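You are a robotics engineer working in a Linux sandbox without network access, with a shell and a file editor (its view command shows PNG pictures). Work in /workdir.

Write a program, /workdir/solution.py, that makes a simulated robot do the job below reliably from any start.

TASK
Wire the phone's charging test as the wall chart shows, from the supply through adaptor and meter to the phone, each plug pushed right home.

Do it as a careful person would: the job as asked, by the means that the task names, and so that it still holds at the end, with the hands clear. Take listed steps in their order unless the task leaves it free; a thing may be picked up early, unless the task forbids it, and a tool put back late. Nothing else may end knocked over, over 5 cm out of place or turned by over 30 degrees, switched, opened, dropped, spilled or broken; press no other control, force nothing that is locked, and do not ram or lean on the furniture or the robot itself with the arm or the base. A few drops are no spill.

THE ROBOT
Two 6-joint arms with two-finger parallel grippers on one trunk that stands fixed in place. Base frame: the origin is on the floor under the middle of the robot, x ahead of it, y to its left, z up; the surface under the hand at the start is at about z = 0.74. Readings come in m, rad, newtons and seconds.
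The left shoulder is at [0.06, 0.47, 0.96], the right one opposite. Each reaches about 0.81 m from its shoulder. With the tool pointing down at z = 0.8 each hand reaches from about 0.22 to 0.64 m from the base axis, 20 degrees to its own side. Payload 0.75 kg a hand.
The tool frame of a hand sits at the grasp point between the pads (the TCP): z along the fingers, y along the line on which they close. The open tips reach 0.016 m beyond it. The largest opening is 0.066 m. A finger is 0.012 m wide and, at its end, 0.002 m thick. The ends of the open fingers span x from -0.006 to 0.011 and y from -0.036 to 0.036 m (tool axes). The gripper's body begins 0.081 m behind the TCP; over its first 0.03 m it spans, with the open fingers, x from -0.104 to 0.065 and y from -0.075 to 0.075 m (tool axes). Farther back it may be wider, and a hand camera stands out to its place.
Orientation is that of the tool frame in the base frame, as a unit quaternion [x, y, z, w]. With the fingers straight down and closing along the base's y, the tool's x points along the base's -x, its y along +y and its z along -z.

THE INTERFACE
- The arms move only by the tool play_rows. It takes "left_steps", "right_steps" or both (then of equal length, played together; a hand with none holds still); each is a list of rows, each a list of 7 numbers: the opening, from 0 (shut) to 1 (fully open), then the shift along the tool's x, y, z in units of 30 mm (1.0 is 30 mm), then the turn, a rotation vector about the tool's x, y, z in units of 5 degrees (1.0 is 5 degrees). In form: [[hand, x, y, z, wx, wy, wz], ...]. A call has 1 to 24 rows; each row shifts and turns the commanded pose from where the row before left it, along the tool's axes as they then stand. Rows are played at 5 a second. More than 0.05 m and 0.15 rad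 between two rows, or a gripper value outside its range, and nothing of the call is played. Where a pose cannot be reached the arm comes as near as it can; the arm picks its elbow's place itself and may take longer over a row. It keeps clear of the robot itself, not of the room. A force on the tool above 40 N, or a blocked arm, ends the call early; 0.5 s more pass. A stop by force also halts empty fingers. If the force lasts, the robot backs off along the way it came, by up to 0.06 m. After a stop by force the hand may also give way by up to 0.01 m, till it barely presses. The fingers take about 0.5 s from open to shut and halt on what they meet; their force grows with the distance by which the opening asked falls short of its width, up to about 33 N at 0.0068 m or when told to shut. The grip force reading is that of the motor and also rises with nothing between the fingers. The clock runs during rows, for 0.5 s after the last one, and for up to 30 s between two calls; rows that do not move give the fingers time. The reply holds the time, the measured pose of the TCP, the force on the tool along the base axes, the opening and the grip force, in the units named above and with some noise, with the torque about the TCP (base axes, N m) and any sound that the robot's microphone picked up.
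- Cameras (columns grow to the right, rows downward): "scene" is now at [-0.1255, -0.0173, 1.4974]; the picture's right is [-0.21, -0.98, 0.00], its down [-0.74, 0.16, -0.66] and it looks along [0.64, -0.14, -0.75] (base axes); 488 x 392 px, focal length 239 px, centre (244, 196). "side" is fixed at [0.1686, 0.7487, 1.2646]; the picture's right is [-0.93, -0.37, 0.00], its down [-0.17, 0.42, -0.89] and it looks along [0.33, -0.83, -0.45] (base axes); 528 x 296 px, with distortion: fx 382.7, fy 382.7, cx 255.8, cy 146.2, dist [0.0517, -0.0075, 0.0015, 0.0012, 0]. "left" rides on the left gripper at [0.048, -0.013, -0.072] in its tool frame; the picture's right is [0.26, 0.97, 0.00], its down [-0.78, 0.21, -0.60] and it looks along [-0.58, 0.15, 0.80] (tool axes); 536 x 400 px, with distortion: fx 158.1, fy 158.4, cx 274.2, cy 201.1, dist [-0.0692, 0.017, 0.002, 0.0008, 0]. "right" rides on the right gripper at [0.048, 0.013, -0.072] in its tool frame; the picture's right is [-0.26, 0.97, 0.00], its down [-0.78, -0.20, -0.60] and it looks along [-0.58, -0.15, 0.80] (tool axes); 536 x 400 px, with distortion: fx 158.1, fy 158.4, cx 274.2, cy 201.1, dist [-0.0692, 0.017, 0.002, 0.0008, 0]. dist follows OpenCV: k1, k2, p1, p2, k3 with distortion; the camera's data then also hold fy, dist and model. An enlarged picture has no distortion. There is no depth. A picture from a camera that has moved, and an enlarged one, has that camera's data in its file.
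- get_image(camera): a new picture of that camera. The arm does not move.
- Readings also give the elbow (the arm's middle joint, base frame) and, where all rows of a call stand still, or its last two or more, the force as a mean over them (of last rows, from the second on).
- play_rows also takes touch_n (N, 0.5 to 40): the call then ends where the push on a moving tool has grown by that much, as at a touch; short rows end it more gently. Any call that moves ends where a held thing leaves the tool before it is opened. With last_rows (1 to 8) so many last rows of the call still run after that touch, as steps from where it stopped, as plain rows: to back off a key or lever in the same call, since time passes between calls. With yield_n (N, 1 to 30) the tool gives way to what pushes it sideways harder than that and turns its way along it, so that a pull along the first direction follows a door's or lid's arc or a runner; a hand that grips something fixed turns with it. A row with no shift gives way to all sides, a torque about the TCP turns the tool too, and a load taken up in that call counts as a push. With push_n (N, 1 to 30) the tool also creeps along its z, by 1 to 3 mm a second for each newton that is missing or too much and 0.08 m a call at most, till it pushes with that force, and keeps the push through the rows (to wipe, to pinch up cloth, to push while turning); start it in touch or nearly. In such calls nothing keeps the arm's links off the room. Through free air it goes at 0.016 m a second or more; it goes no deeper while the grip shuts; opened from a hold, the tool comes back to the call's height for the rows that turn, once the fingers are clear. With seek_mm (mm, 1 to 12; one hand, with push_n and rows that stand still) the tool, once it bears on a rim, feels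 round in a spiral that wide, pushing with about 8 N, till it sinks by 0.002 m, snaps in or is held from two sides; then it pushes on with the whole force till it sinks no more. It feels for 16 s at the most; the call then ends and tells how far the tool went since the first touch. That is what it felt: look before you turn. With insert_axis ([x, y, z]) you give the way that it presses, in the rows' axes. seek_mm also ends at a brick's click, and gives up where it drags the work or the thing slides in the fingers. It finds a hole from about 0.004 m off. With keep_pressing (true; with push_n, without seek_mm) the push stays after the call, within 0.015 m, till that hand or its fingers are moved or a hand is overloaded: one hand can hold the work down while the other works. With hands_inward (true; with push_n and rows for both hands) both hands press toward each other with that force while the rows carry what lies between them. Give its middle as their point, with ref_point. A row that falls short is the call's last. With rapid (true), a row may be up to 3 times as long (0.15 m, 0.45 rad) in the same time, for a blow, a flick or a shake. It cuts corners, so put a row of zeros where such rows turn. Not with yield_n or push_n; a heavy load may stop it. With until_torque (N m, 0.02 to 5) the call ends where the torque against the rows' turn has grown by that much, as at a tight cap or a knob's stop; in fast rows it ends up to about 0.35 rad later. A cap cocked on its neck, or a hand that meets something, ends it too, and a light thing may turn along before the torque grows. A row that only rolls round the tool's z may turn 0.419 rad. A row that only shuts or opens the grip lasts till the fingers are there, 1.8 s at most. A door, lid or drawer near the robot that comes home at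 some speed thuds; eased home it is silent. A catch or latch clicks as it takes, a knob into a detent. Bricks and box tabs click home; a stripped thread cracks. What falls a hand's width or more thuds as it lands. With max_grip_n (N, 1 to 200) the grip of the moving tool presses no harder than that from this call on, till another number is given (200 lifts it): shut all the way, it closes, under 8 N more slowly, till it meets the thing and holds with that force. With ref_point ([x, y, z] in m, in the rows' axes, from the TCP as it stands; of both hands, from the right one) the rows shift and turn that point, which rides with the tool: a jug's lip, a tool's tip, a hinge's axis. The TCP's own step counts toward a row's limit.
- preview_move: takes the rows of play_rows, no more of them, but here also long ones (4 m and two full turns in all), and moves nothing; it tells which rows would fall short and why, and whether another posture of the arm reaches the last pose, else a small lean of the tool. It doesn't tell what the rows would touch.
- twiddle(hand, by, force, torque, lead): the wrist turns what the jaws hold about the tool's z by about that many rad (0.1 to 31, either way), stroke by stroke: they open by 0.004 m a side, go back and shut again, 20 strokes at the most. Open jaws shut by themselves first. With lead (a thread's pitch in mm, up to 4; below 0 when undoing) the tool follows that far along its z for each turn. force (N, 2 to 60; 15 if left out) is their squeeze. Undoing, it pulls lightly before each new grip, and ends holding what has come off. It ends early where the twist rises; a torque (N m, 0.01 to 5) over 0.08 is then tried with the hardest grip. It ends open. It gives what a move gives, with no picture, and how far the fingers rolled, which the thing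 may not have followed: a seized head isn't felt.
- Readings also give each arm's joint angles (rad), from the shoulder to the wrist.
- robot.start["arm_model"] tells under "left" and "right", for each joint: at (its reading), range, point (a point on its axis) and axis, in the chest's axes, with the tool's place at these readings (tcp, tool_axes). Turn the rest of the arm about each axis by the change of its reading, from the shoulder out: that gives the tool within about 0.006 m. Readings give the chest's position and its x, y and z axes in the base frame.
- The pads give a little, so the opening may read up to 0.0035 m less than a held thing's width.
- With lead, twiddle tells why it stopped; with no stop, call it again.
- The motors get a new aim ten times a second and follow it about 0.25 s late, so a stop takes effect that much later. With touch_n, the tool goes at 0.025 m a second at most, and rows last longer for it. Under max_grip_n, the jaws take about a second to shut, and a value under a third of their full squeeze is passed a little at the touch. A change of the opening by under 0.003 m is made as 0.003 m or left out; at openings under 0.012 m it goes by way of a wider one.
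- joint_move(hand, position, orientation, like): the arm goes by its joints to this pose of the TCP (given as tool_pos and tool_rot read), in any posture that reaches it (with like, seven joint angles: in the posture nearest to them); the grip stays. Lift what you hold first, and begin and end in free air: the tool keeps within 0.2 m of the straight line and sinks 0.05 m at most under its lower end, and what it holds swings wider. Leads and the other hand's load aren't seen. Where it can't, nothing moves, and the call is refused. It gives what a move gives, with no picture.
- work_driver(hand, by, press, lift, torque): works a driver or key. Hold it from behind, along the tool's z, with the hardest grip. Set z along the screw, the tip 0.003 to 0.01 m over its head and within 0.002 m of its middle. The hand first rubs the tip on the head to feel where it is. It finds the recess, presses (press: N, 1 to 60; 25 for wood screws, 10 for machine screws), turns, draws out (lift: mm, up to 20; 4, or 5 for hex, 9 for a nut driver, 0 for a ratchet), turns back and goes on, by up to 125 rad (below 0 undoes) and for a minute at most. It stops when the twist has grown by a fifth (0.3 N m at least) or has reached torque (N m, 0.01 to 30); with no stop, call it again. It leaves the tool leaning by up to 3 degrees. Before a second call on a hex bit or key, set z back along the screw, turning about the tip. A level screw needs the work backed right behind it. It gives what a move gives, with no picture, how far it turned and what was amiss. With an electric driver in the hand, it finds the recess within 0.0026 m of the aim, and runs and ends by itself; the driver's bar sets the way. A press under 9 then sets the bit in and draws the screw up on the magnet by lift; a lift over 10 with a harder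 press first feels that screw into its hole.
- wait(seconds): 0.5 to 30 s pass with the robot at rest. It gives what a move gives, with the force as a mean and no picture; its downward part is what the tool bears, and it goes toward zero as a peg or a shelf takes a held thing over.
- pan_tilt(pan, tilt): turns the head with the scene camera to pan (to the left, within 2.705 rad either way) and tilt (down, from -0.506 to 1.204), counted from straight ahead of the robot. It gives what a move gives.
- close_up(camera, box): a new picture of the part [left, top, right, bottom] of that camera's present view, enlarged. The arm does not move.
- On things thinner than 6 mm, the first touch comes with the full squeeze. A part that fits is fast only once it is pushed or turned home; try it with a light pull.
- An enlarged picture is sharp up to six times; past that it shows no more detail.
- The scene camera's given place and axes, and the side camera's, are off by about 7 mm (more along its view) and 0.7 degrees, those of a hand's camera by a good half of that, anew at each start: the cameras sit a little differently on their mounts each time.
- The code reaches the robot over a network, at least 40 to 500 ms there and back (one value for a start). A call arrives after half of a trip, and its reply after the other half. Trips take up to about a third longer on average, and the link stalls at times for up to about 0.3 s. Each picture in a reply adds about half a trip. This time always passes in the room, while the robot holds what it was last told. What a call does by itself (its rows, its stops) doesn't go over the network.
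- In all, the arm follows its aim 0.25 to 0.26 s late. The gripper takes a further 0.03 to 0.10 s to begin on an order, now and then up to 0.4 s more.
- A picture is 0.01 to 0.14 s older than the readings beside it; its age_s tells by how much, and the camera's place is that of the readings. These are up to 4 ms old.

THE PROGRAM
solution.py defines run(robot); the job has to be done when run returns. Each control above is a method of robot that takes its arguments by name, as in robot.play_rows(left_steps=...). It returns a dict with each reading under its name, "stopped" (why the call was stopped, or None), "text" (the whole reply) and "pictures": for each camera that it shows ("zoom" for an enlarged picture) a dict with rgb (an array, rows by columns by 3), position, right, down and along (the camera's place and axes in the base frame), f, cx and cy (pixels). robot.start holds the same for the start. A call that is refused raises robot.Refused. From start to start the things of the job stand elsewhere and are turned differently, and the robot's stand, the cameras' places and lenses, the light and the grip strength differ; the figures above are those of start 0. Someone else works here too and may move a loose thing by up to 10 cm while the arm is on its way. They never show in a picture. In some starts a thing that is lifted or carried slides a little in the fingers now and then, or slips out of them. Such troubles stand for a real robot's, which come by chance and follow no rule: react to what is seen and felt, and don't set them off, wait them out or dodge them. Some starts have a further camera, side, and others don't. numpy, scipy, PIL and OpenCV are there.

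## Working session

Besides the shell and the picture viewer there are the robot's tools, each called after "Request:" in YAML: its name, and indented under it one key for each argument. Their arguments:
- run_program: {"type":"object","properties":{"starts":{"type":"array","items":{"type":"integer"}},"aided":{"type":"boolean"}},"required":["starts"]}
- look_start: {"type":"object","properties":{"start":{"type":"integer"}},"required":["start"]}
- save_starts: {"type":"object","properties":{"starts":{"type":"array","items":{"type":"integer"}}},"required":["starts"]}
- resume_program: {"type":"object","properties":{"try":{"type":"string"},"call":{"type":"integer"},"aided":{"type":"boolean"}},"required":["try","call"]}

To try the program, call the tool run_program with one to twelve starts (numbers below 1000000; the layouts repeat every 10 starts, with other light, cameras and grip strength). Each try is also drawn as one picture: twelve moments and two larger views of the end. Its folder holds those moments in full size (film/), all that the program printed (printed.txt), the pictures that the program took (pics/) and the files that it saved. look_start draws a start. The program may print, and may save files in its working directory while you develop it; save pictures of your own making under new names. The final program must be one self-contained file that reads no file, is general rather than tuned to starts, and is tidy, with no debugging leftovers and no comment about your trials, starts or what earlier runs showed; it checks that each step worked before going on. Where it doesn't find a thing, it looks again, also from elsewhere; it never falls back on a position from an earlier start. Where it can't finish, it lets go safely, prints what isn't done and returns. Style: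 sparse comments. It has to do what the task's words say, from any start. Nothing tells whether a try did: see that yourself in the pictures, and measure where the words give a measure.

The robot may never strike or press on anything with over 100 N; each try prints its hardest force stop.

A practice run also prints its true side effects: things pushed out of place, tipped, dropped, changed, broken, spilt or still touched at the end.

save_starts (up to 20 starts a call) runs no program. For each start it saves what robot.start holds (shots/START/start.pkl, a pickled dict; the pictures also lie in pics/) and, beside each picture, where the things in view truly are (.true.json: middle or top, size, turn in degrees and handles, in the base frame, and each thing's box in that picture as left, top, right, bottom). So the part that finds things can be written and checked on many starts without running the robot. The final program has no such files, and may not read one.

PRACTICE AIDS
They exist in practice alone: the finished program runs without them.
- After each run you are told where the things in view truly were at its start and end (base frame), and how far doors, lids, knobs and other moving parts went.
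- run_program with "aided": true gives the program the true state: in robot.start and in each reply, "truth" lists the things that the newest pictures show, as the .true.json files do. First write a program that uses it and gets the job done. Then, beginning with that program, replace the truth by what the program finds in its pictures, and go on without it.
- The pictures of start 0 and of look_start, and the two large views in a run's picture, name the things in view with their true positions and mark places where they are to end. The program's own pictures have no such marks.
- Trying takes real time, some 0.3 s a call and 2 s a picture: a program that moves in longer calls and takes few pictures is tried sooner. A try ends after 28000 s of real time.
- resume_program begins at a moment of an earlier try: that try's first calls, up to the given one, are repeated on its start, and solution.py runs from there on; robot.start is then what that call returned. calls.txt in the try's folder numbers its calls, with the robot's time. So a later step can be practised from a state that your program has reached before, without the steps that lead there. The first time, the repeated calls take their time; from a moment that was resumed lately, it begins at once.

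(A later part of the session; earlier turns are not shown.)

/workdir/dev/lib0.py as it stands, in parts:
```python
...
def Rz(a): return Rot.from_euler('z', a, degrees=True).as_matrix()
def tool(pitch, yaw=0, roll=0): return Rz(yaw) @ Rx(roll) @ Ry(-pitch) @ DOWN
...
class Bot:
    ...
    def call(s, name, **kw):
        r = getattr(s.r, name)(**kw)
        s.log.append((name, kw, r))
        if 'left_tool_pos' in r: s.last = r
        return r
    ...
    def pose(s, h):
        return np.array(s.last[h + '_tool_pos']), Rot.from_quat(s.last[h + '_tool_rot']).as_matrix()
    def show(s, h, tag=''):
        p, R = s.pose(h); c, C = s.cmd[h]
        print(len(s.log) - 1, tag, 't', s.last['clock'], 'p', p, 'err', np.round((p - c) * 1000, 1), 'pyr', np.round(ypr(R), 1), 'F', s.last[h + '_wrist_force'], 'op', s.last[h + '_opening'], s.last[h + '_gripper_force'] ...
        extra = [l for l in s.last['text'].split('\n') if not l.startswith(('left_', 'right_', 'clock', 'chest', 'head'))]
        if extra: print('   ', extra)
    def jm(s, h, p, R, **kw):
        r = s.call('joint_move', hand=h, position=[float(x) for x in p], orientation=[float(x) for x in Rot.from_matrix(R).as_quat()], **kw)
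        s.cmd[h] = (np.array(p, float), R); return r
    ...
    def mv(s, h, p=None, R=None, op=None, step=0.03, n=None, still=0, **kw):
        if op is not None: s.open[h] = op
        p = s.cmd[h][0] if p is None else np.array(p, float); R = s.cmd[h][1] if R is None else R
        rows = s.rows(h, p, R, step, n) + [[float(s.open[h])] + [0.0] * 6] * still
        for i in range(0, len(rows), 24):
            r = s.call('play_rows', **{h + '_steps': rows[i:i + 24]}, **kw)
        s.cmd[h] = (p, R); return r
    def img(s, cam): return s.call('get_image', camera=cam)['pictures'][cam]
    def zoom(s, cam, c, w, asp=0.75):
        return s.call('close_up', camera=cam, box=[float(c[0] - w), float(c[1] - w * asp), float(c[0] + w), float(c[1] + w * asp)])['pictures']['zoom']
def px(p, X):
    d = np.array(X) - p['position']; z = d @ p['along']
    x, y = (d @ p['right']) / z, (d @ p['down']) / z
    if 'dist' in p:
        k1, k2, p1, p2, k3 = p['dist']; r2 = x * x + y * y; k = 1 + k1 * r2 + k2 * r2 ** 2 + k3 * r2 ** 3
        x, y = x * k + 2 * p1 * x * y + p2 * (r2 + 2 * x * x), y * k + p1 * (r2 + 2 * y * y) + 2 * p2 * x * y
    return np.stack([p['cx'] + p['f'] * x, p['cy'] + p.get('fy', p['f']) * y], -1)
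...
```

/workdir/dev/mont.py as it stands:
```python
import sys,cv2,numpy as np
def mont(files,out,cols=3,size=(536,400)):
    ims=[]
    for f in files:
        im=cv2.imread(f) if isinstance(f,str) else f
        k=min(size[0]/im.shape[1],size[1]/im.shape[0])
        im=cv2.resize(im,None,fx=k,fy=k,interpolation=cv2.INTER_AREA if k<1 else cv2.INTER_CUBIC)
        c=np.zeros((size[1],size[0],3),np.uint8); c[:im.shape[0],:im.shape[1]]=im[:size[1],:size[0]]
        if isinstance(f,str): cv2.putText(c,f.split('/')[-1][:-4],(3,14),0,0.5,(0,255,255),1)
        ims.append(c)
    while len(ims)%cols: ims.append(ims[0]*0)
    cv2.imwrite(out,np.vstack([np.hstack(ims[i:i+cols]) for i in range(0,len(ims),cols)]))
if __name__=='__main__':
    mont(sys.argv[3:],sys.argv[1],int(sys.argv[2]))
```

View /workdir/pics/a.png

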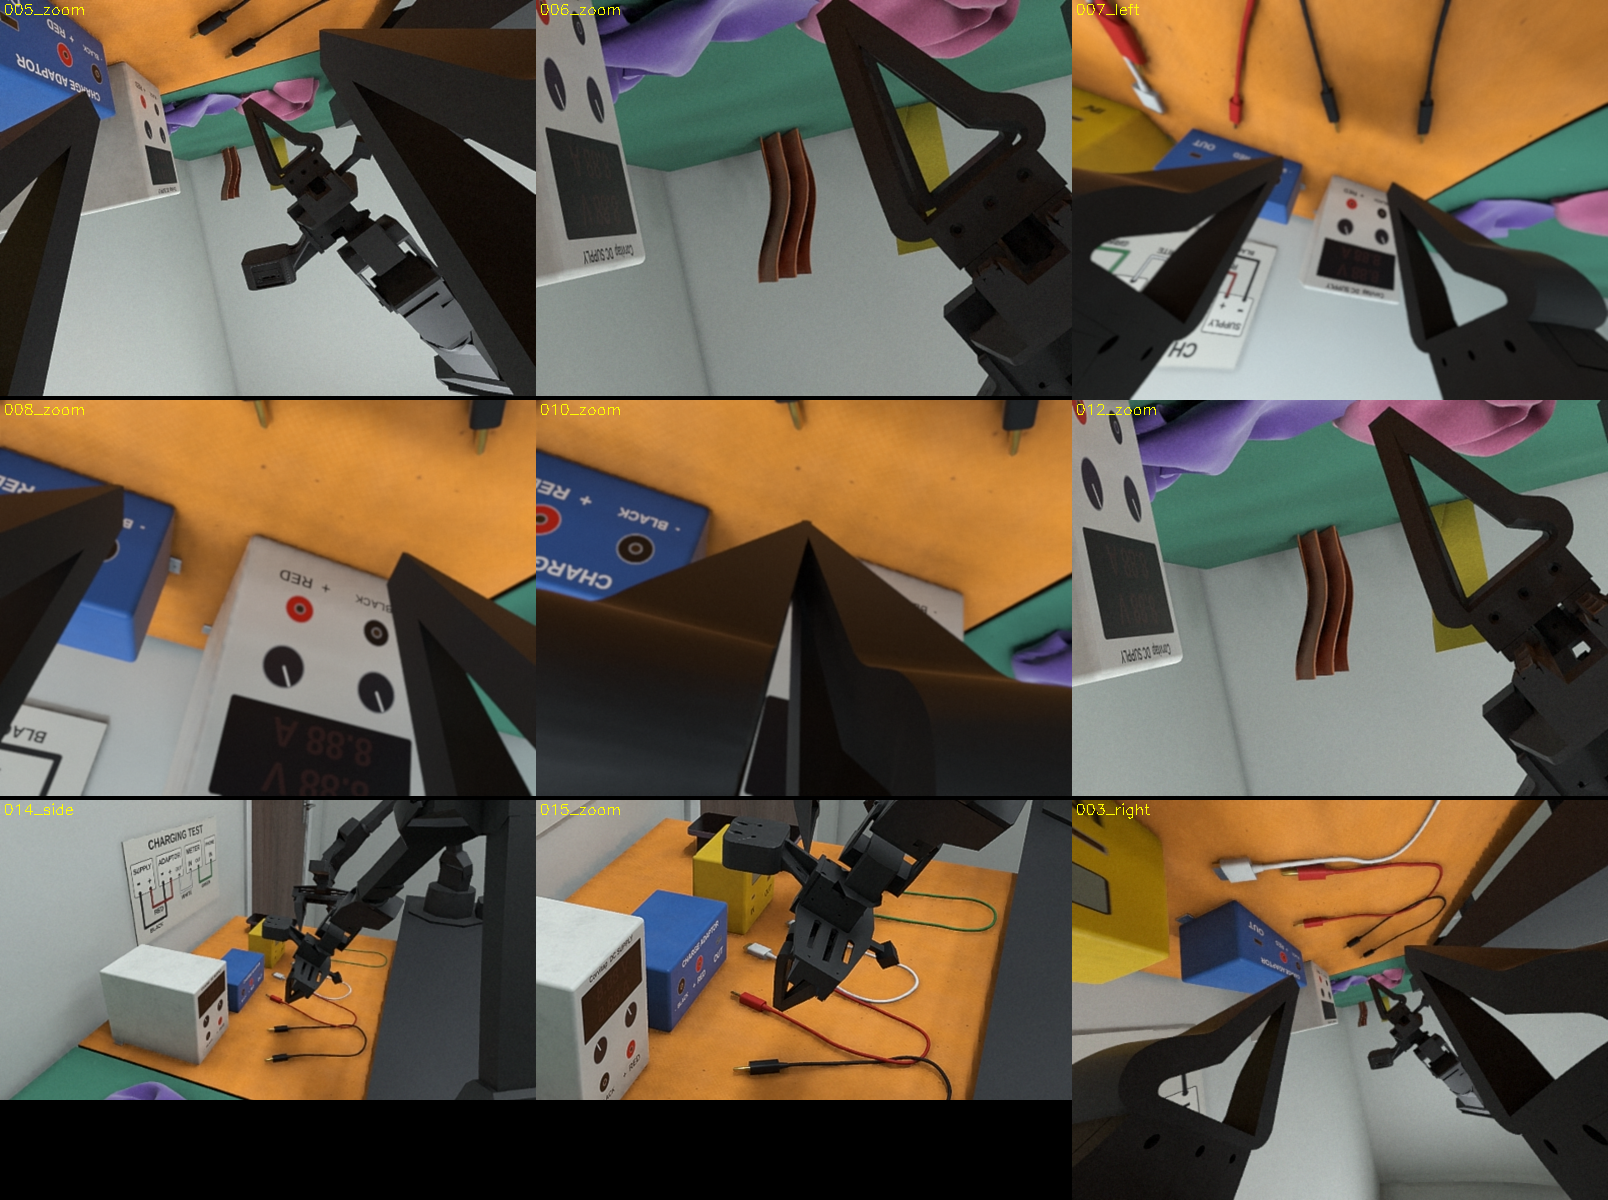

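```bash
cd /workdir; cat >> dev/lib0.py <<'EOF'
class Kin:
    J = [0, 1, 3, 4, 5, 6]
    def __init__(s, start, h):
        m = start['arm_model'][h]; c = np.array(start['chest position'])
        s.at = np.array(m['at'])[s.J]; s.pt = np.array(m['point'])[s.J] + c
        s.ax = np.array(m['axis'])[s.J]; s.ax /= np.linalg.norm(s.ax, axis=1)[:, None]
        s.tcp = np.array(m['tcp']) + c; s.R = Rot.from_matrix(np.array(m['tool_axes']).T).as_matrix()
        s.rng = np.array(m['range'])[s.J]
    def fk(s, q):
        R, t = np.eye(3), np.zeros(3); pts, axs = [], []
        for a, p, d in zip(s.ax, s.pt, q - s.at):
            pts.append(R @ p + t); axs.append(R @ a)
            Ri = Rot.from_rotvec(a * d).as_matrix()
            t = t + R @ (p - Ri @ p); R = R @ Ri
        P = R @ s.tcp + t; axs = np.array(axs)
        return P, R @ s.R, np.vstack([np.cross(axs, P - np.array(pts)).T, axs.T])
    def ik(s, p, R, q):
        q = np.array(q, float)
        for _ in range(50):
            P, Q, J = s.fk(q)
            e = np.r_[p - P, Rot.from_matrix(R @ Q.T).as_rotvec()]
            if np.abs(e).max() < 1e-7: break
            d = np.linalg.solve(J.T @ J + 1e-6 * np.eye(6), J.T @ e)
            q = np.clip(q + d * min(1, 0.3 / np.abs(d).max()), s.rng[:, 0], s.rng[:, 1])
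        return q
def joints(r, h): return np.array(r[h + '_joint angles'])[Kin.J]
def pose_of(r, h): return np.array(r[h + '_tool_pos']), Rot.from_quat(r[h + '_tool_rot']).as_matrix()
EOF
cat > dev/an1.py <<'EOF'
import sys; sys.path.insert(0,'dev')
from lib0 import *
log=pickle.load(open(sys.argv[1]+'/log.pkl','rb')); h=sys.argv[2]
K=Kin(log[0][2],h); c,C=pose_of(log[0][2],h)
for i,(n,kw,r) in enumerate(log):
    if n=='joint_move' and kw['hand']==h: c=np.array(kw['position']);C=Rot.from_quat(kw['orientation']).as_matrix()
    elif n=='play_rows' and h+'_steps' in kw:
        for row in kw[h+'_steps']:
            c=c+C@np.array(row[1:4])*0.03; C=C@Rot.from_rotvec(np.array(row[4:])*5,degrees=True).as_matrix()
    else: continue
    q=joints(r,h); P,R,J=K.fk(q); p,Q=pose_of(r,h)
    qc=K.ik(c,C,q)
    tau=J.T@np.r_[r[h+'_wrist_force'],r[h+'_wrist_torque']]
    print(i,'q',q,'qc-q',np.round((qc-q)*1000,1),'fk',np.round((P-p)*1000,1),'tau',np.round(tau,2))
EOF
python3 dev/an1.py runs/004_start0 left
```

```text
1 q [ 1.009  0.342  1.96  -0.71   0.705  1.532] qc-q [  2.9 -29.6   2.9  -3.8  -2.   -3.3] fk [ 0.4 -0.2  0.2] tau [ 0.53  0.73 -2.59 -0.27 -1.56  0.08]
8 q [ 1.011  0.339  1.965 -0.709  0.705  1.524] qc-q [  0.9 -26.6  -2.1  -4.8  -2.    4.7] fk [-0.2 -0.2 -0.2] tau [ 0.14  2.   -0.2  -0.06 -0.93 -0.08]
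14 q [ 1.012  0.337  1.965 -0.71   0.707  1.524] qc-q [ -0.1 -24.6  -2.1  -3.8  -4.    4.7] fk [-0.   0.   0.2] tau [ 0.6   0.89 -1.57 -0.21 -1.1  -0.03]
15 q [ 0.969  0.344  1.93  -0.695  0.702  1.466] qc-q [ -0.8  -3.7 -13.6  -2.2  -6.7   4.3] fk [-0.1 -0.3 -0.2] tau [-0.2  -0.08  2.6   0.39  1.59 -0.03]
16 q [ 0.967  0.347  1.925 -0.693  0.702  1.461] qc-q [ -3.   -3.8 -13.5  -2.3  -7.2   3.4] fk [ 0.2  0.6 -0.3] tau [-0.41  0.32  3.02  0.39  1.74 -0.05]
17 q [ 0.967  0.347  1.922 -0.691  0.7    1.461] qc-q [ 1.2 -6.7 -5.6 -6.2 -4.7  9.3] fk [ 0.2 -0.3  0.4] tau [-0.06 -0.08  0.54  0.06  0.43 -0.02]
18 q [ 0.969  0.347  1.922 -0.693  0.7    1.47 ] qc-q [ 3.4 -9.6 -0.8 -6.  -4.   6.2] fk [ 0.  -0.   0.4] tau [-0.67 -0.77 -0.58 -0.15  0.22  0.08]
19 q [ 0.972  0.347  1.923 -0.695  0.7    1.473] qc-q [  4.7 -12.4   3.   -5.8  -3.4   9.1] fk [ 0.2 -0.3  0.4] tau [ 0.31 -1.14 -2.2  -0.3  -0.79  0.07]
20 q [ 0.974  0.347  1.923 -0.695  0.7    1.473] qc-q [  2.7 -14.5   2.2  -3.5  -1.1   6.2] fk [ 0.1 -0.4  0.8] tau [ 0.25 -0.58 -1.71 -0.24 -0.78  0.02]
21 q [ 0.974  0.347  1.923 -0.693  0.7    1.471] qc-q [  2.7 -16.6   1.4  -3.3   1.1   5.3] fk [ 0.1 -0.5  0.8] tau [ 0.37  0.09 -1.04 -0.21 -0.83 -0.07]
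22 q [ 0.974  0.347  1.925 -0.691  0.702  1.47 ] qc-q [  2.7 -18.7  -1.5  -3.1   1.3   3.4] fk [-0.2  0.2  0. ] tau [ 0.46  0.49 -1.19 -0.15 -1.06 -0.05]
23 q [ 0.974  0.347  1.925 -0.688  0.705  1.466] qc-q [  2.7 -20.8  -2.3  -3.9   0.6   4.5] fk [0.1 0.  0.1] tau [ 0.29  0.95 -0.55 -0.03 -0.84 -0.02]
24 q [ 0.974  0.347  1.925 -0.688  0.707  1.464] qc-q [  2.7 -22.9  -3.2  -1.7   0.8   3.6] fk [0.1 0.3 0.1] tau [ 0.23  1.03 -0.53 -0.08 -0.81 -0.03]
25 q [ 0.974  0.347  1.925 -0.686  0.709  1.464] qc-q [  2.7 -24.9  -4.   -1.5   1.1   0.7] fk [ 0.1  0.4 -0. ] tau [ 0.04  1.37 -0.56 -0.13 -0.92 -0.05]
26 q [ 0.974  0.347  1.925 -0.684  0.709  1.461] qc-q [  1.3 -27.1  -0.5  -4.5  -0.7   3.7] fk [ 0.1  0.3 -0.1] tau [ 1.09  1.18 -2.11 -0.21 -1.87 -0.06]
27 q [ 0.974  0.346  1.925 -0.684  0.709  1.461] qc-q [ -0.2 -28.2   3.   -5.4  -2.5   3.7] fk [0.4 0.2 0.3] tau [ 1.15  1.36 -1.84 -0.08 -1.78 -0.03]
28 q [ 0.974  0.346  1.927 -0.684  0.709  1.461] qc-q [ -1.7 -30.4   4.5  -6.3  -4.3   3.7] fk [ 0.1  0.7 -0.4] tau [ 0.82  1.   -2.34 -0.2  -1.63  0.02]
29 q [ 0.974  0.344  1.932 -0.684  0.709  1.461] qc-q [ -3.1 -30.5   3.   -7.2  -6.    3.7] fk [0.5 0.1 0. ] tau [ 0.74  0.47 -2.97 -0.3  -1.67  0.04]
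30 q [ 0.974  0.344  1.934 -0.684  0.709  1.461] qc-q [ -1.7 -28.4  -2.5  -6.3  -4.3   3.7] fk [ 0.1  0.7 -0.6] tau [ 0.78  1.03 -1.77 -0.08 -1.3   0.04]
31 q [ 0.974  0.342  1.934 -0.684  0.709  1.461] qc-q [ -0.2 -24.2  -6.   -5.4  -2.5   3.7] fk [0.2 0.5 0.1] tau [ 0.39  1.46 -0.82 -0.01 -0.94  0.01]
32 q [ 0.974  0.342  1.934 -0.684  0.709  1.461] qc-q [  1.3 -22.1  -9.5  -4.5  -0.7   3.7] fk [ 0.2  0.5 -0.1] tau [ 0.18  1.31  0.19  0.09 -0.45 -0.03]
33 q [ 0.974  0.342  1.932 -0.684  0.709  1.461] qc-q [  2.7 -19.9 -11.   -3.5   1.1   3.7] fk [ 0.2 -0.   0.4] tau [-0.18  1.59  1.73  0.25  0.28 -0.06]
34 q [ 0.974  0.342  1.93  -0.682  0.712  1.461] qc-q [  4.2 -17.8 -12.6  -4.6  -0.1   3.7] fk [ 0.   0.4 -0.2] tau [-1.1   1.99  2.51  0.23  0.76 -0.02]
```

```bash
cd /workdir; cat > dev/util.py <<'EOF'
import sys,json,glob; sys.path.insert(0,'/workdir/dev')
from lib0 import *
def load(f):
    p=json.load(open(f.replace('.png','.json')))
    for k in ('position','right','down','along','dist'):
        if k in p: p[k]=np.array(p[k],float)
    p['rgb']=cv2.imread(f)[...,::-1].copy(); return p
def ray(p,uv):
    return p['along']+(uv[0]-p['cx'])/p['f']*p['right']+(uv[1]-p['cy'])/p.get('fy',p['f'])*p['down']
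def hit(p,uv,ax,val):
    d=ray(p,uv); return p['position']+d*(val-p['position'][ax])/d[ax]
EOF
python3 -c "
import sys; sys.path.insert(0,'dev')
from util import *
P=[load(f'runs/002_start0/pics/{i:03d}_zoom.png') for i in range(7,11)]
A=P[1]
print('blue bottom',hit(A,(153,331),2,.74),hit(A,(392,329),2,.74))
x=hit(A,(274,330),2,.74)[0]
for n,p,uv in [('ad-',A,(190,292)),('ad+',A,(263,291)),('adout',A,(349,291)),('adtopL',A,(144,257)),('adtopR',A,(397,255)),('s-',P[0],(152,295)),('s+',P[0],(230,295)),('stopL',P[0],(51,167)),('stopR',P[0],(263,166)),('sbotL',P[0],(108,333)),('sbotR',P[0],(294,332)),('min',P[3],(96,289)),('mout',P[3],(193,288)),('mtopL',P[3],(54,232)),('mtopR',P[3],(245,230)),('mbotL',P[3],(50,327)),('mbotR',P[3],(229,325)),('ph',P[3],(400,285))]:
    print(n,hit(p,uv,0,x))
"

```

```text
blue bottom [0.4847 0.1085 0.74  ] [ 0.4862 -0.0504  0.74  ]
ad- [0.4854 0.0815 0.7793]
ad+ [0.4854 0.0344 0.7802]
adout [ 0.4854 -0.0211  0.7802]
adtopL [0.4854 0.1083 0.8135]
adtopR [ 0.4854 -0.0508  0.8152]
s- [0.4854 0.2456 0.7765]
s+ [0.4854 0.1952 0.7764]
stopL [0.4854 0.2832 0.8939]
stopR [0.4854 0.1582 0.8946]
sbotL [0.4854 0.2823 0.7371]
sbotR [0.4854 0.1583 0.738 ]
min [ 0.4854 -0.1361  0.7821]
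mout [ 0.4854 -0.1985  0.783 ]
mtopL [ 0.4854 -0.1045  0.8366]
mtopR [ 0.4854 -0.2222  0.8383]
mbotL [ 0.4854 -0.1096  0.743 ]
mbotR [ 0.4854 -0.2281  0.745 ]
ph [ 0.4854 -0.3311  0.7858]
```

```bash
cd /workdir; cat > dev/e2.py <<'EOF'
def main(b):
    fx = 0.485
    b.jm('left', [0.3, 0.5, 1.0], tool(20))
    for y, yaw in ((-0.33, 0), (-0.33, 25), (-0.17, 0), (-0.17, 25), (0.03, 0), (0.03, 30), (0.21, 30)):
        c = np.array([fx, y, 0.785])
        for d, z, pit in ((0.06, 0.86, 35),):
            P = c + Rz(yaw) @ [-d, 0, 0]; P[2] = z
            b.jm('right', P, tool(pit, yaw)); b.show('right')
            p = b.img('right')
            b.zoom('right', px(p, c), 75)
            if y == -0.33: b.zoom('right', px(p, c), 45)
    b.jm('right', [0.3, -0.5, 1.0], tool(20))
    for y, yaw in ((0.22, 0), (0.22, -25), (0.03, 0)):
        c = np.array([fx, y, 0.795])
        P = c + Rz(yaw) @ [-0.07, 0, 0]; P[2] = 0.88
        b.jm('left', P, tool(35, yaw)); b.show('left')
        p = b.img('left')
        b.zoom('left', px(p, c), 75)
EOF
cat dev/lib0.py dev/e2.py > solution.py; python3 -c "
import pickle,cv2,numpy as np
for s in range(20):
    d=pickle.load(open(f'shots/{s}/start.pkl','rb'))
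    o=[]
    for c in ('left','right','scene'):
        g=cv2.cvtColor(d['pictures'][c]['rgb'],cv2.COLOR_RGB2GRAY).astype(np.float32)
        a=np.percentile(np.abs(cv2.Laplacian(cv2.GaussianBlur(g,(0,0),0.7),cv2.CV_32F)),99)/np.percentile(np.abs(cv2.Laplacian(cv2.GaussianBlur(g,(0,0),2),cv2.CV_32F)),99)
        o.append((round(float(a),2),int(g.mean())))
    print(s,o,d['pictures']['left']['dist'],d['pictures']['left']['cx'],d['pictures']['right']['f'])
"
```

```text
0 [(3.13, 103), (4.88, 98), (7.67, 116)] [-0.0692  0.017   0.002   0.0008  0.    ] 274.2 158.1
1 [(3.6, 122), (5.05, 129), (6.52, 140)] [-0.0692  0.017   0.002   0.0008  0.    ] 274.2 158.1
2 [(5.16, 81), (4.37, 120), (5.85, 79)] [-0.0692  0.017   0.002   0.0008  0.    ] 274.2 158.1
3 [(4.86, 94), (4.78, 105), (5.97, 97)] [-0.0692  0.017   0.002   0.0008  0.    ] 274.2 158.1
4 [(6.11, 84), (5.01, 87), (8.43, 99)] [-0.0692  0.017   0.002   0.0008  0.    ] 274.2 158.1
5 [(4.34, 96), (5.86, 127), (6.23, 105)] [-0.0692  0.017   0.002   0.0008  0.    ] 274.2 158.1
6 [(4.17, 115), (3.63, 107), (6.64, 129)] [-0.0692  0.017   0.002   0.0008  0.    ] 274.2 158.1
7 [(3.86, 116), (5.28, 97), (8.1, 104)] [-0.0692  0.017   0.002   0.0008  0.    ] 274.2 158.1
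8 [(3.57, 118), (4.86, 128), (6.5, 138)] [-0.0692  0.017   0.002   0.0008  0.    ] 274.2 158.1
9 [(4.28, 95), (6.39, 104), (5.18, 118)] [-0.0692  0.017   0.002   0.0008  0.    ] 274.2 158.1
10 [(6.25, 90), (4.71, 98), (7.04, 101)] [-0.0692  0.017   0.002   0.0008  0.    ] 274.2 158.1
11 [(5.16, 99), (4.68, 111), (5.42, 120)] [-0.0692  0.017   0.002   0.0008  0.    ] 274.2 158.1
12 [(4.1, 92), (5.25, 93), (5.77, 103)] [-0.0692  0.017   0.002   0.0008  0.    ] 274.2 158.1
13 [(5.11, 105), (4.9, 110), (6.18, 116)] [-0.0692  0.017   0.002   0.0008  0.    ] 274.2 158.1
14 [(5.52, 126), (6.16, 115), (8.32, 115)] [-0.0692  0.017   0.002   0.0008  0.    ] 274.2 158.1
15 [(4.3, 86), (4.0, 89), (5.13, 112)] [-0.0692  0.017   0.002   0.0008  0.    ] 274.2 158.1
16 [(5.01, 87), (5.93, 97), (6.16, 103)] [-0.0692  0.017   0.002   0.0008  0.    ] 274.2 158.1
17 [(3.89, 122), (5.34, 99), (5.5, 109)] [-0.0692  0.017   0.002   0.0008  0.    ] 274.2 158.1
18 [(3.1, 74), (5.98, 92), (6.4, 122)] [-0.0692  0.017   0.002   0.0008  0.    ] 274.2 158.1
19 [(4.57, 98), (4.7, 99), (8.59, 94)] [-0.0692  0.017   0.002   0.0008  0.    ] 274.2 158.1
```

Request:
run_program:
  starts: [0]
  aided: true

```text
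start 0: the program crashed; ended at 22 s after 22 calls; force stops 0; side effects: none; picture: runs/005_start0/film.png
truly, at the start (base frame, m): black lead middle [0.261, 0.118, 0.744]; black test plug middle [0.349, 0.213, 0.745], turned -56.0 degrees; black test plug middle [0.375, 0.131, 0.745], turned -60.0 degrees; red lead middle [0.298, 0.026, 0.744]; red test plug middle [0.423, 0.025, 0.745], turned -107.0 degrees; red test plug middle [0.391, -0.05, 0.745], turned -112.0 degrees; white lead middle [0.33, -0.081, 0.742]; white wide plug middle [0.448, -0.078, 0.744], turned -108.0 degrees; white narrow plug middle [0.423, -0.153, 0.744], turned -108.0 degrees; green lead middle [0.263, -0.268, 0.742]; green wide plug middle [0.367, -0.212, 0.744], turned -82.0 degrees; green narrow plug middle [0.378, -0.292, 0.744], turned -82.0 degrees
truly, at the end (base frame, m): black lead middle [0.261, 0.118, 0.744]; black test plug middle [0.349, 0.213, 0.745], turned -56.0 degrees; black test plug middle [0.375, 0.131, 0.745], turned -60.0 degrees; red lead middle [0.298, 0.026, 0.744]; red test plug middle [0.423, 0.025, 0.745], turned -107.0 degrees; red test plug middle [0.391, -0.05, 0.745], turned -112.0 degrees; white lead middle [0.33, -0.081, 0.742]; white wide plug middle [0.448, -0.078, 0.744], turned -108.0 degrees; white narrow plug middle [0.423, -0.153, 0.744], turned -108.0 degrees; green lead middle [0.263, -0.268, 0.742]; green wide plug middle [0.367, -0.212, 0.744], turned -82.0 degrees; green narrow plug middle [0.378, -0.292, 0.744], turned -82.0 degrees; pink polishing cloth middle [0.29, 0.506, 0.758], its own corners [[0.293, 0.425, 0.741], [0.229, 0.519, 0.741], [0.258, 0.617, 0.752], [0.335, 0.453, 0.741]], 38% lying open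; purple lens cloth middle [0.493, 0.44, 0.754], its own corners [[0.519, 0.474, 0.741], [0.48, 0.554, 0.741], [0.355, 0.45, 0.757], [0.473, 0.389, 0.741]], 44% lying open
2  t 5.0 p [ 0.4243 -0.3298  0.8591] err [-0.7  0.2 -0.9] pyr [34.8 -0.1 -0.1] F [0.3, 1.5, 3.5] op 0.0661 0.1 None
6  t 8.7 p [ 0.4289 -0.3543  0.8519] err [-1.7  1.1 -8.1] pyr [33.9 24.9  0.1] F [8.7, 1.9, -5.4] op 0.0661 0.0 None
10  t 12.6 p [ 0.422  -0.1744  0.8534] err [-3.  -4.4 -6.6] pyr [34.6 -0.1 -0.6] F [-5.9, -7.1, 1.2] op 0.0661 0.0 None
13  t 15.1 p [ 0.4277 -0.1967  0.8471] err [ -2.9  -1.3 -12.9] pyr [33.4 24.7 -0.6] F [5.8, 6.6, -4.8] op 0.0661 0.1 None
16  t 18.4 p [0.4231 0.0262 0.8503] err [-1.9 -3.8 -9.7] pyr [34.4  0.4 -1.2] F [-7.2, -14.6, 0.7] op 0.0661 0.0 None
19  t 21.0 p [ 0.4302 -0.0041  0.8371] err [ -2.8  -4.1 -22.9] pyr [32.8 29.9 -1.2] F [7.0, 12.1, -5.0] op 0.0661 0.2 None
Traceback (most recent call last):
  File "solution.py", line 62, in run
    try: main(b)
         ~~~~^^^
  File "solution.py", line 98, in main
    b.jm('right', P, tool(pit, yaw)); b.show('right')
    ~~~~^^^^^^^^^^^^^^^^^^^^^^^^^^^^
  File "solution.py", line 32, in jm
    r = s.call('joint_move', hand=h, position=[float(x) for x in p], orientation=[float(x) for x in Rot.from_matrix(R).as_quat()], **kw)
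  File "solution.py", line 19, in call
    r = getattr(s.r, name)(**kw)
Refused: it found no way there; nothing moved
```

```bash
cd /workdir; python3 dev/mont.py pics/a.png 3 $(ls runs/005_start0/pics/*zoom.png) $(ls runs/005_start0/pics/*right.png | sed -n 4p)
```

```text
(no output)
```

View /workdir/pics/a.png

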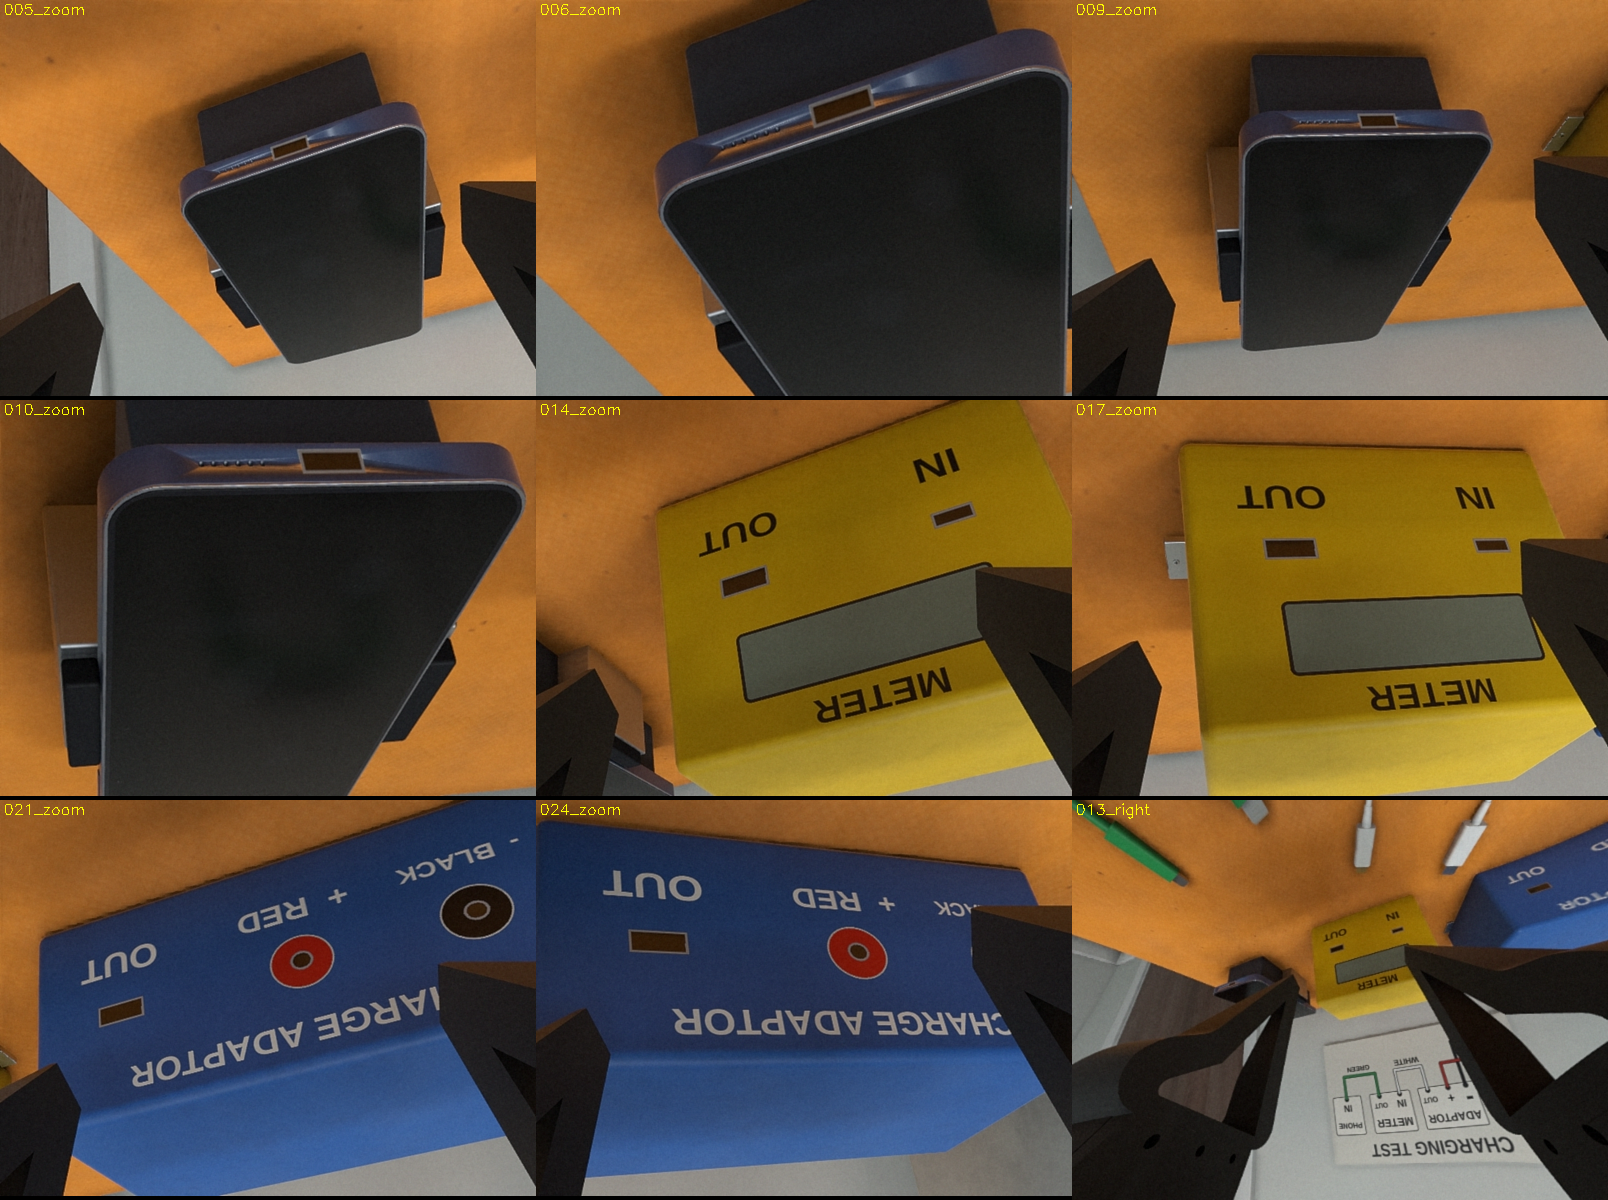

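```bash
cd /workdir; cat >> dev/lib0.py <<'EOF'
def settle(b, h, p, R, n=3):
    for i in range(n):
        P, Q = b.pose(h); c, C = b.cmd[h]
        b.mv(h, c + (p - P), R @ Q.T @ C)
def truth(b, name):
    for n, kw, r in b.log[::-1]:
        t = [x for x in r.get('truth', []) if x['name'] == name]
        if t: return t
EOF
cat > dev/e3.py <<'EOF'
def main(b):
    h = 'right'
    t = truth(b, 'green wide plug')[0]; print(t)
    yaw = t['yaw'] + 90; R = tool(35, yaw)
    g = np.array(t['centre']) + Rz(yaw) @ [-0.006, 0, 0]; g[2] = 0.74
    P = g - R @ [0.008, 0, 0.016]
    b.jm('left', [0.36, 0.03, 0.88], tool(45, -90)); b.show('left')
    b.mv(h, op=0.55)
    b.jm(h, P + [0, 0, 0.05], R); b.show(h)
    settle(b, h, P + [0, 0, 0.02], R, 2); b.show(h)
    b.zoom(h, [268, 170], 60)
    b.mv(h, b.cmd[h][0] - [0, 0, 0.045], step=0.004, touch_n=6); b.show(h)
    b.cmd[h] = b.pose(h)
    b.zoom(h, [268, 170], 60)
    p = b.img('left'); b.zoom('left', px(p, g), 45)
    b.mv(h, op=0, still=4); b.show(h)
    b.zoom(h, [268, 170], 60)
    b.zoom('left', px(p, g), 45)
    b.mv(h, b.cmd[h][0] + [0, 0, 0.05], step=0.01); b.show(h)
    b.zoom(h, [268, 170], 60)
    b.zoom('left', px(p, g + [0, 0, 0.04]), 45)
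    print(truth(b, 'green wide plug'))
    R = tool(35, 0)
    S = np.array([0.485, -0.1985, 0.781])
    for d, up in ((0.05, 0.06), (0.04, 0.02), (0.035, 0.0)):
        P = S + [-d, 0, up] - R @ [0.005, 0, 0.011]
        b.mv(h, P, R); settle(b, h, P, R, 2); b.show(h)
        b.zoom(h, [268, 170], 60)
    b.img(h)
    b.zoom('left', px(p, S), 45)
    print(truth(b, 'green wide plug'), truth(b, 'green narrow plug'))
EOF
cat dev/lib0.py dev/e3.py > solution.py
```

```text
(no output)
```

Request:
run_program:
  starts: [0]
  aided: true

```text
start 0: the program ran to its end; ended at 33 s after 30 calls; force stops 0; side effects: ts green a is still touched; picture: runs/006_start0/film.png
truly, at the start (base frame, m): black lead middle [0.261, 0.118, 0.744]; black test plug middle [0.349, 0.213, 0.745], turned -56.0 degrees; black test plug middle [0.375, 0.131, 0.745], turned -60.0 degrees; red lead middle [0.298, 0.026, 0.744]; red test plug middle [0.423, 0.025, 0.745], turned -107.0 degrees; red test plug middle [0.391, -0.05, 0.745], turned -112.0 degrees; white lead middle [0.33, -0.081, 0.742]; white wide plug middle [0.448, -0.078, 0.744], turned -108.0 degrees; white narrow plug middle [0.423, -0.153, 0.744], turned -108.0 degrees; green lead middle [0.263, -0.268, 0.742]; green wide plug middle [0.367, -0.212, 0.744], turned -82.0 degrees; green narrow plug middle [0.378, -0.292, 0.744], turned -82.0 degrees
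truly, at the end (base frame, m): black lead middle [0.261, 0.118, 0.744]; black test plug middle [0.349, 0.213, 0.745], turned -56.0 degrees; black test plug middle [0.375, 0.131, 0.745], turned -60.0 degrees; red lead middle [0.298, 0.026, 0.744]; red test plug middle [0.423, 0.025, 0.745], turned -107.0 degrees; red test plug middle [0.391, -0.05, 0.745], turned -112.0 degrees; white lead middle [0.33, -0.081, 0.742]; white wide plug middle [0.448, -0.078, 0.744], turned -108.0 degrees; white narrow plug middle [0.423, -0.153, 0.744], turned -108.0 degrees; green lead middle [0.32, -0.207, 0.751]; green wide plug middle [0.458, -0.2, 0.776], turned -93.0 degrees; green narrow plug middle [0.381, -0.293, 0.744], turned -106.0 degrees; purple lens cloth middle [0.493, 0.44, 0.754], its own corners [[0.519, 0.474, 0.741], [0.48, 0.554, 0.741], [0.355, 0.45, 0.757], [0.473, 0.389, 0.741]], 44% lying open
{'name': 'green wide plug', 'centre': [0.367, -0.212, 0.744], 'size': [0.017, 0.009, 0.033], 'yaw': -82.0, 'tilt': 90, 'foot_top_z': [0.74, 0.749]}
1  t 2.8 p [0.3578 0.0302 0.8769] err [-2.2  0.2 -3.1] pyr [ 44.7 -90.3  -0.2] F [1.5, -0.5, 4.0] op 0.0661 0.0 None
3  t 7.4 p [ 0.3586 -0.2133  0.8063] err [ 0.1 -0.1 -1.4] pyr [34.9  8.1  0.1] F [1.8, 0.3, 1.7] op 0.036 0.0 None
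5  t 9.5 p [ 0.3587 -0.2131  0.7773] err [ 0.3 -2.3 -1.9] pyr [35.3  8.4 -0.1] F [0.7, 1.0, 3.7] op 0.036 0.1 None
    ["right joints allow a turn about the tool's z of: [3.84, -2.094]"]
7  t 12.1 p [ 0.356  -0.2142  0.7604] err [-2.4 -3.4 26.2] pyr [35.   8.9 -0.8] F [-1.9, -1.2, 1.0] op 0.0357 0.0 stopped in row 6 (right hand): the force on the tool changed by as much as was asked; the commanded pose now lies on the row's line, as far along as the tool got
    ["right joints allow a turn about the tool's z of: [3.84, -2.269]", "stopped in row 6 (right hand): the force on the tool changed by as much as was asked; the commanded pose now lies on the row's line, as far along as the tool got"]
11  t 15.7 p [ 0.3561 -0.2142  0.7603] err [ 0.1  0.  -0.1] pyr [34.8  8.6 -0.5] F [0.4, 0.6, 0.5] op 0.0159 33.6 None
    ["right joints allow a turn about the tool's z of: [3.84, -2.269]"]
14  t 18.7 p [ 0.3545 -0.2149  0.8032] err [-1.5 -0.7 -7.2] pyr [33.9  8.8 -1.1] F [3.5, 2.6, -7.2] op 0.0159 33.4 None
    ["right joints allow a turn about the tool's z of: [4.189, -1.92]"]
[{'name': 'green wide plug', 'centre': [0.366, -0.218, 0.788], 'size': [0.017, 0.009, 0.033], 'yaw': -85.0, 'tilt': 89, 'foot_top_z': [0.783, 0.793]}]
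19  t 23.3 p [ 0.4345 -0.1983  0.8538] err [-1.4 -0.7  0.7] pyr [35.3 -0.4  0.1] F [-3.0, -2.9, 4.1] op 0.0159 32.9 None
    ["right joints allow a turn about the tool's z of: [4.538, -1.396]"]
23  t 27.1 p [ 0.4438 -0.1974  0.8137] err [-1.6  0.5  1. ] pyr [35.2  0.3  0. ] F [-3.6, -4.6, 3.1] op 0.0159 32.8 None
    ["right joints allow a turn about the tool's z of: [4.538, -1.571]"]
27  t 31.0 p [ 0.4459 -0.1958  0.7916] err [-6.6  2.  -2.5] pyr [35.2  0.7 -0.2] F [-7.1, -3.8, 2.3] op 0.0159 33.2 None
    ["right joints allow a turn about the tool's z of: [4.363, -1.571]"]
[{'name': 'green wide plug', 'centre': [0.458, -0.2, 0.776], 'size': [0.017, 0.009, 0.033], 'yaw': -93.0, 'tilt': 90, 'foot_top_z': [0.772, 0.781]}] [{'name': 'green narrow plug', 'centre': [0.381, -0.293, 0.744], 'size': [0.013, 0.008, 0.03], 'yaw': -106.0, 'tilt': 90, 'foot_top_z': [0.74, 0.748]}]
```

```bash
cd /workdir; python3 dev/mont.py pics/a.png 4 $(ls runs/006_start0/pics/*zoom.png)
```

```text
(no output)
```

View /workdir/pics/a.png

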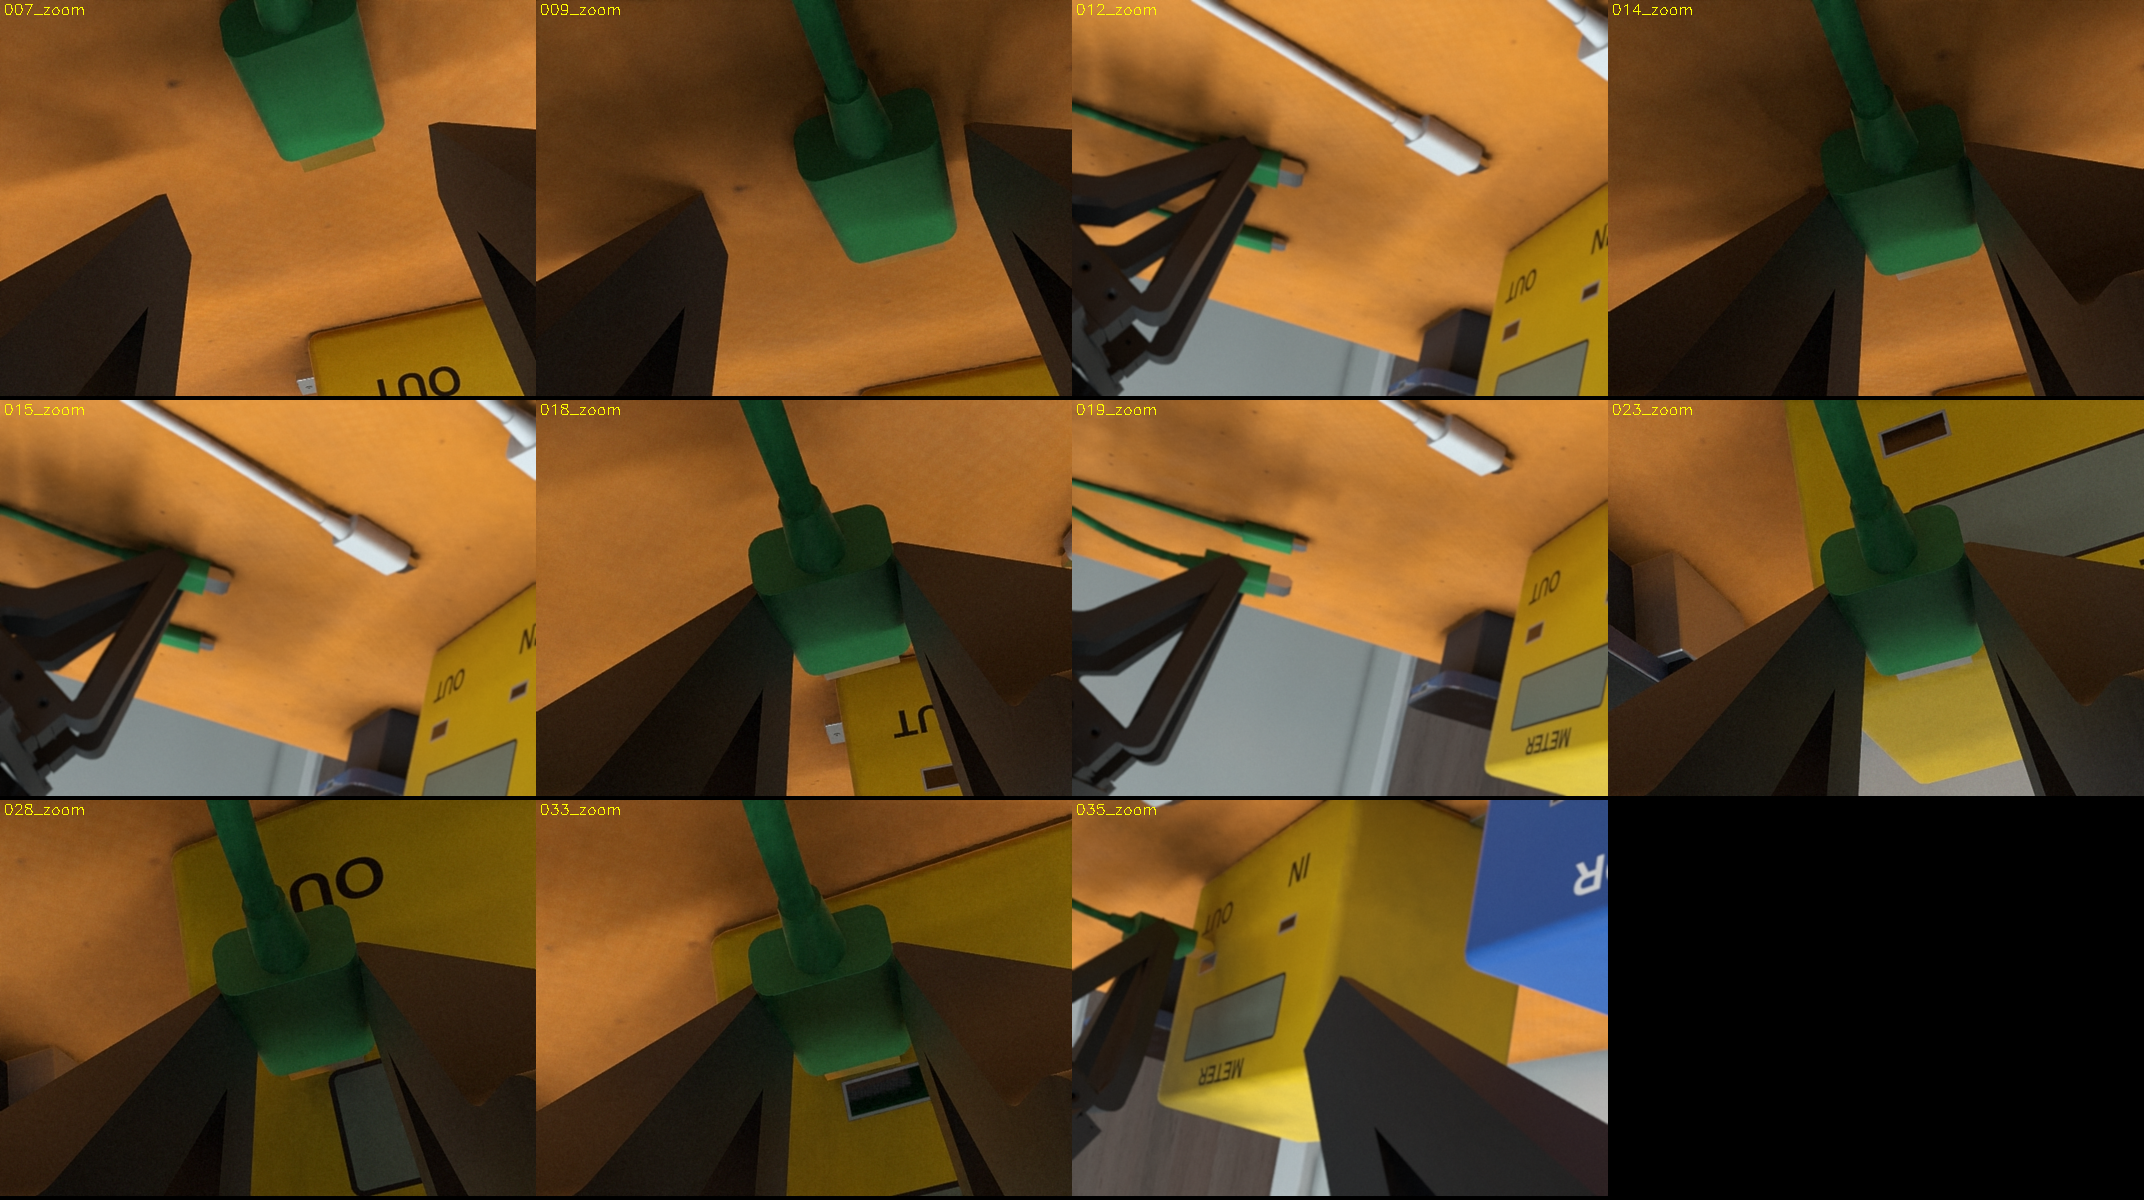

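```bash
cd /workdir; python3 - <<'EOF'
s=open('dev/lib0.py').read()
s=s.replace("s.last[h + '_gripper_force'], s.last['stopped'])","s.last[h + '_gripper_force'])")
s=s.replace("'chest', 'head'))]","'chest', 'head')) and 'joints allow' not in l]")
open('dev/lib0.py','w').write(s)
EOF
cat > dev/e4.py <<'EOF'
def tr(b, name):
    print('   T', [(x['centre'], x['yaw'], x['tilt']) for x in truth(b, name)])
def main(b):
    h = 'right'; b.open[h] = 0
    b.show(h)
    P, Q = b.pose(h)
    b.cmd[h] = (np.array([0.4525,-0.1978,0.7941]), Q)
    R = tool(35, 3.5); P = P + [0.003, 0.002, 0.005]
    settle(b, h, P, R, 3); b.show(h)
    b.zoom(h, [268, 170], 60); tr(b, 'green wide plug')
    p = b.img('left'); S = np.array([0.485, -0.1985, 0.781])
    b.zoom('left', px(p, S), 45)
    ax = b.cmd[h][1].T @ Rz(3.5) @ [1, 0, 0]
    b.call('play_rows', right_steps=[[0] * 7] * 5, push_n=20, seek_mm=5, insert_axis=list(map(float, ax))); b.show(h)
    b.zoom(h, [268, 170], 60); tr(b, 'green wide plug')
    b.zoom('left', px(p, S), 45)
EOF
cat dev/lib0.py dev/e4.py > solution.py
```

```text
(no output)
```

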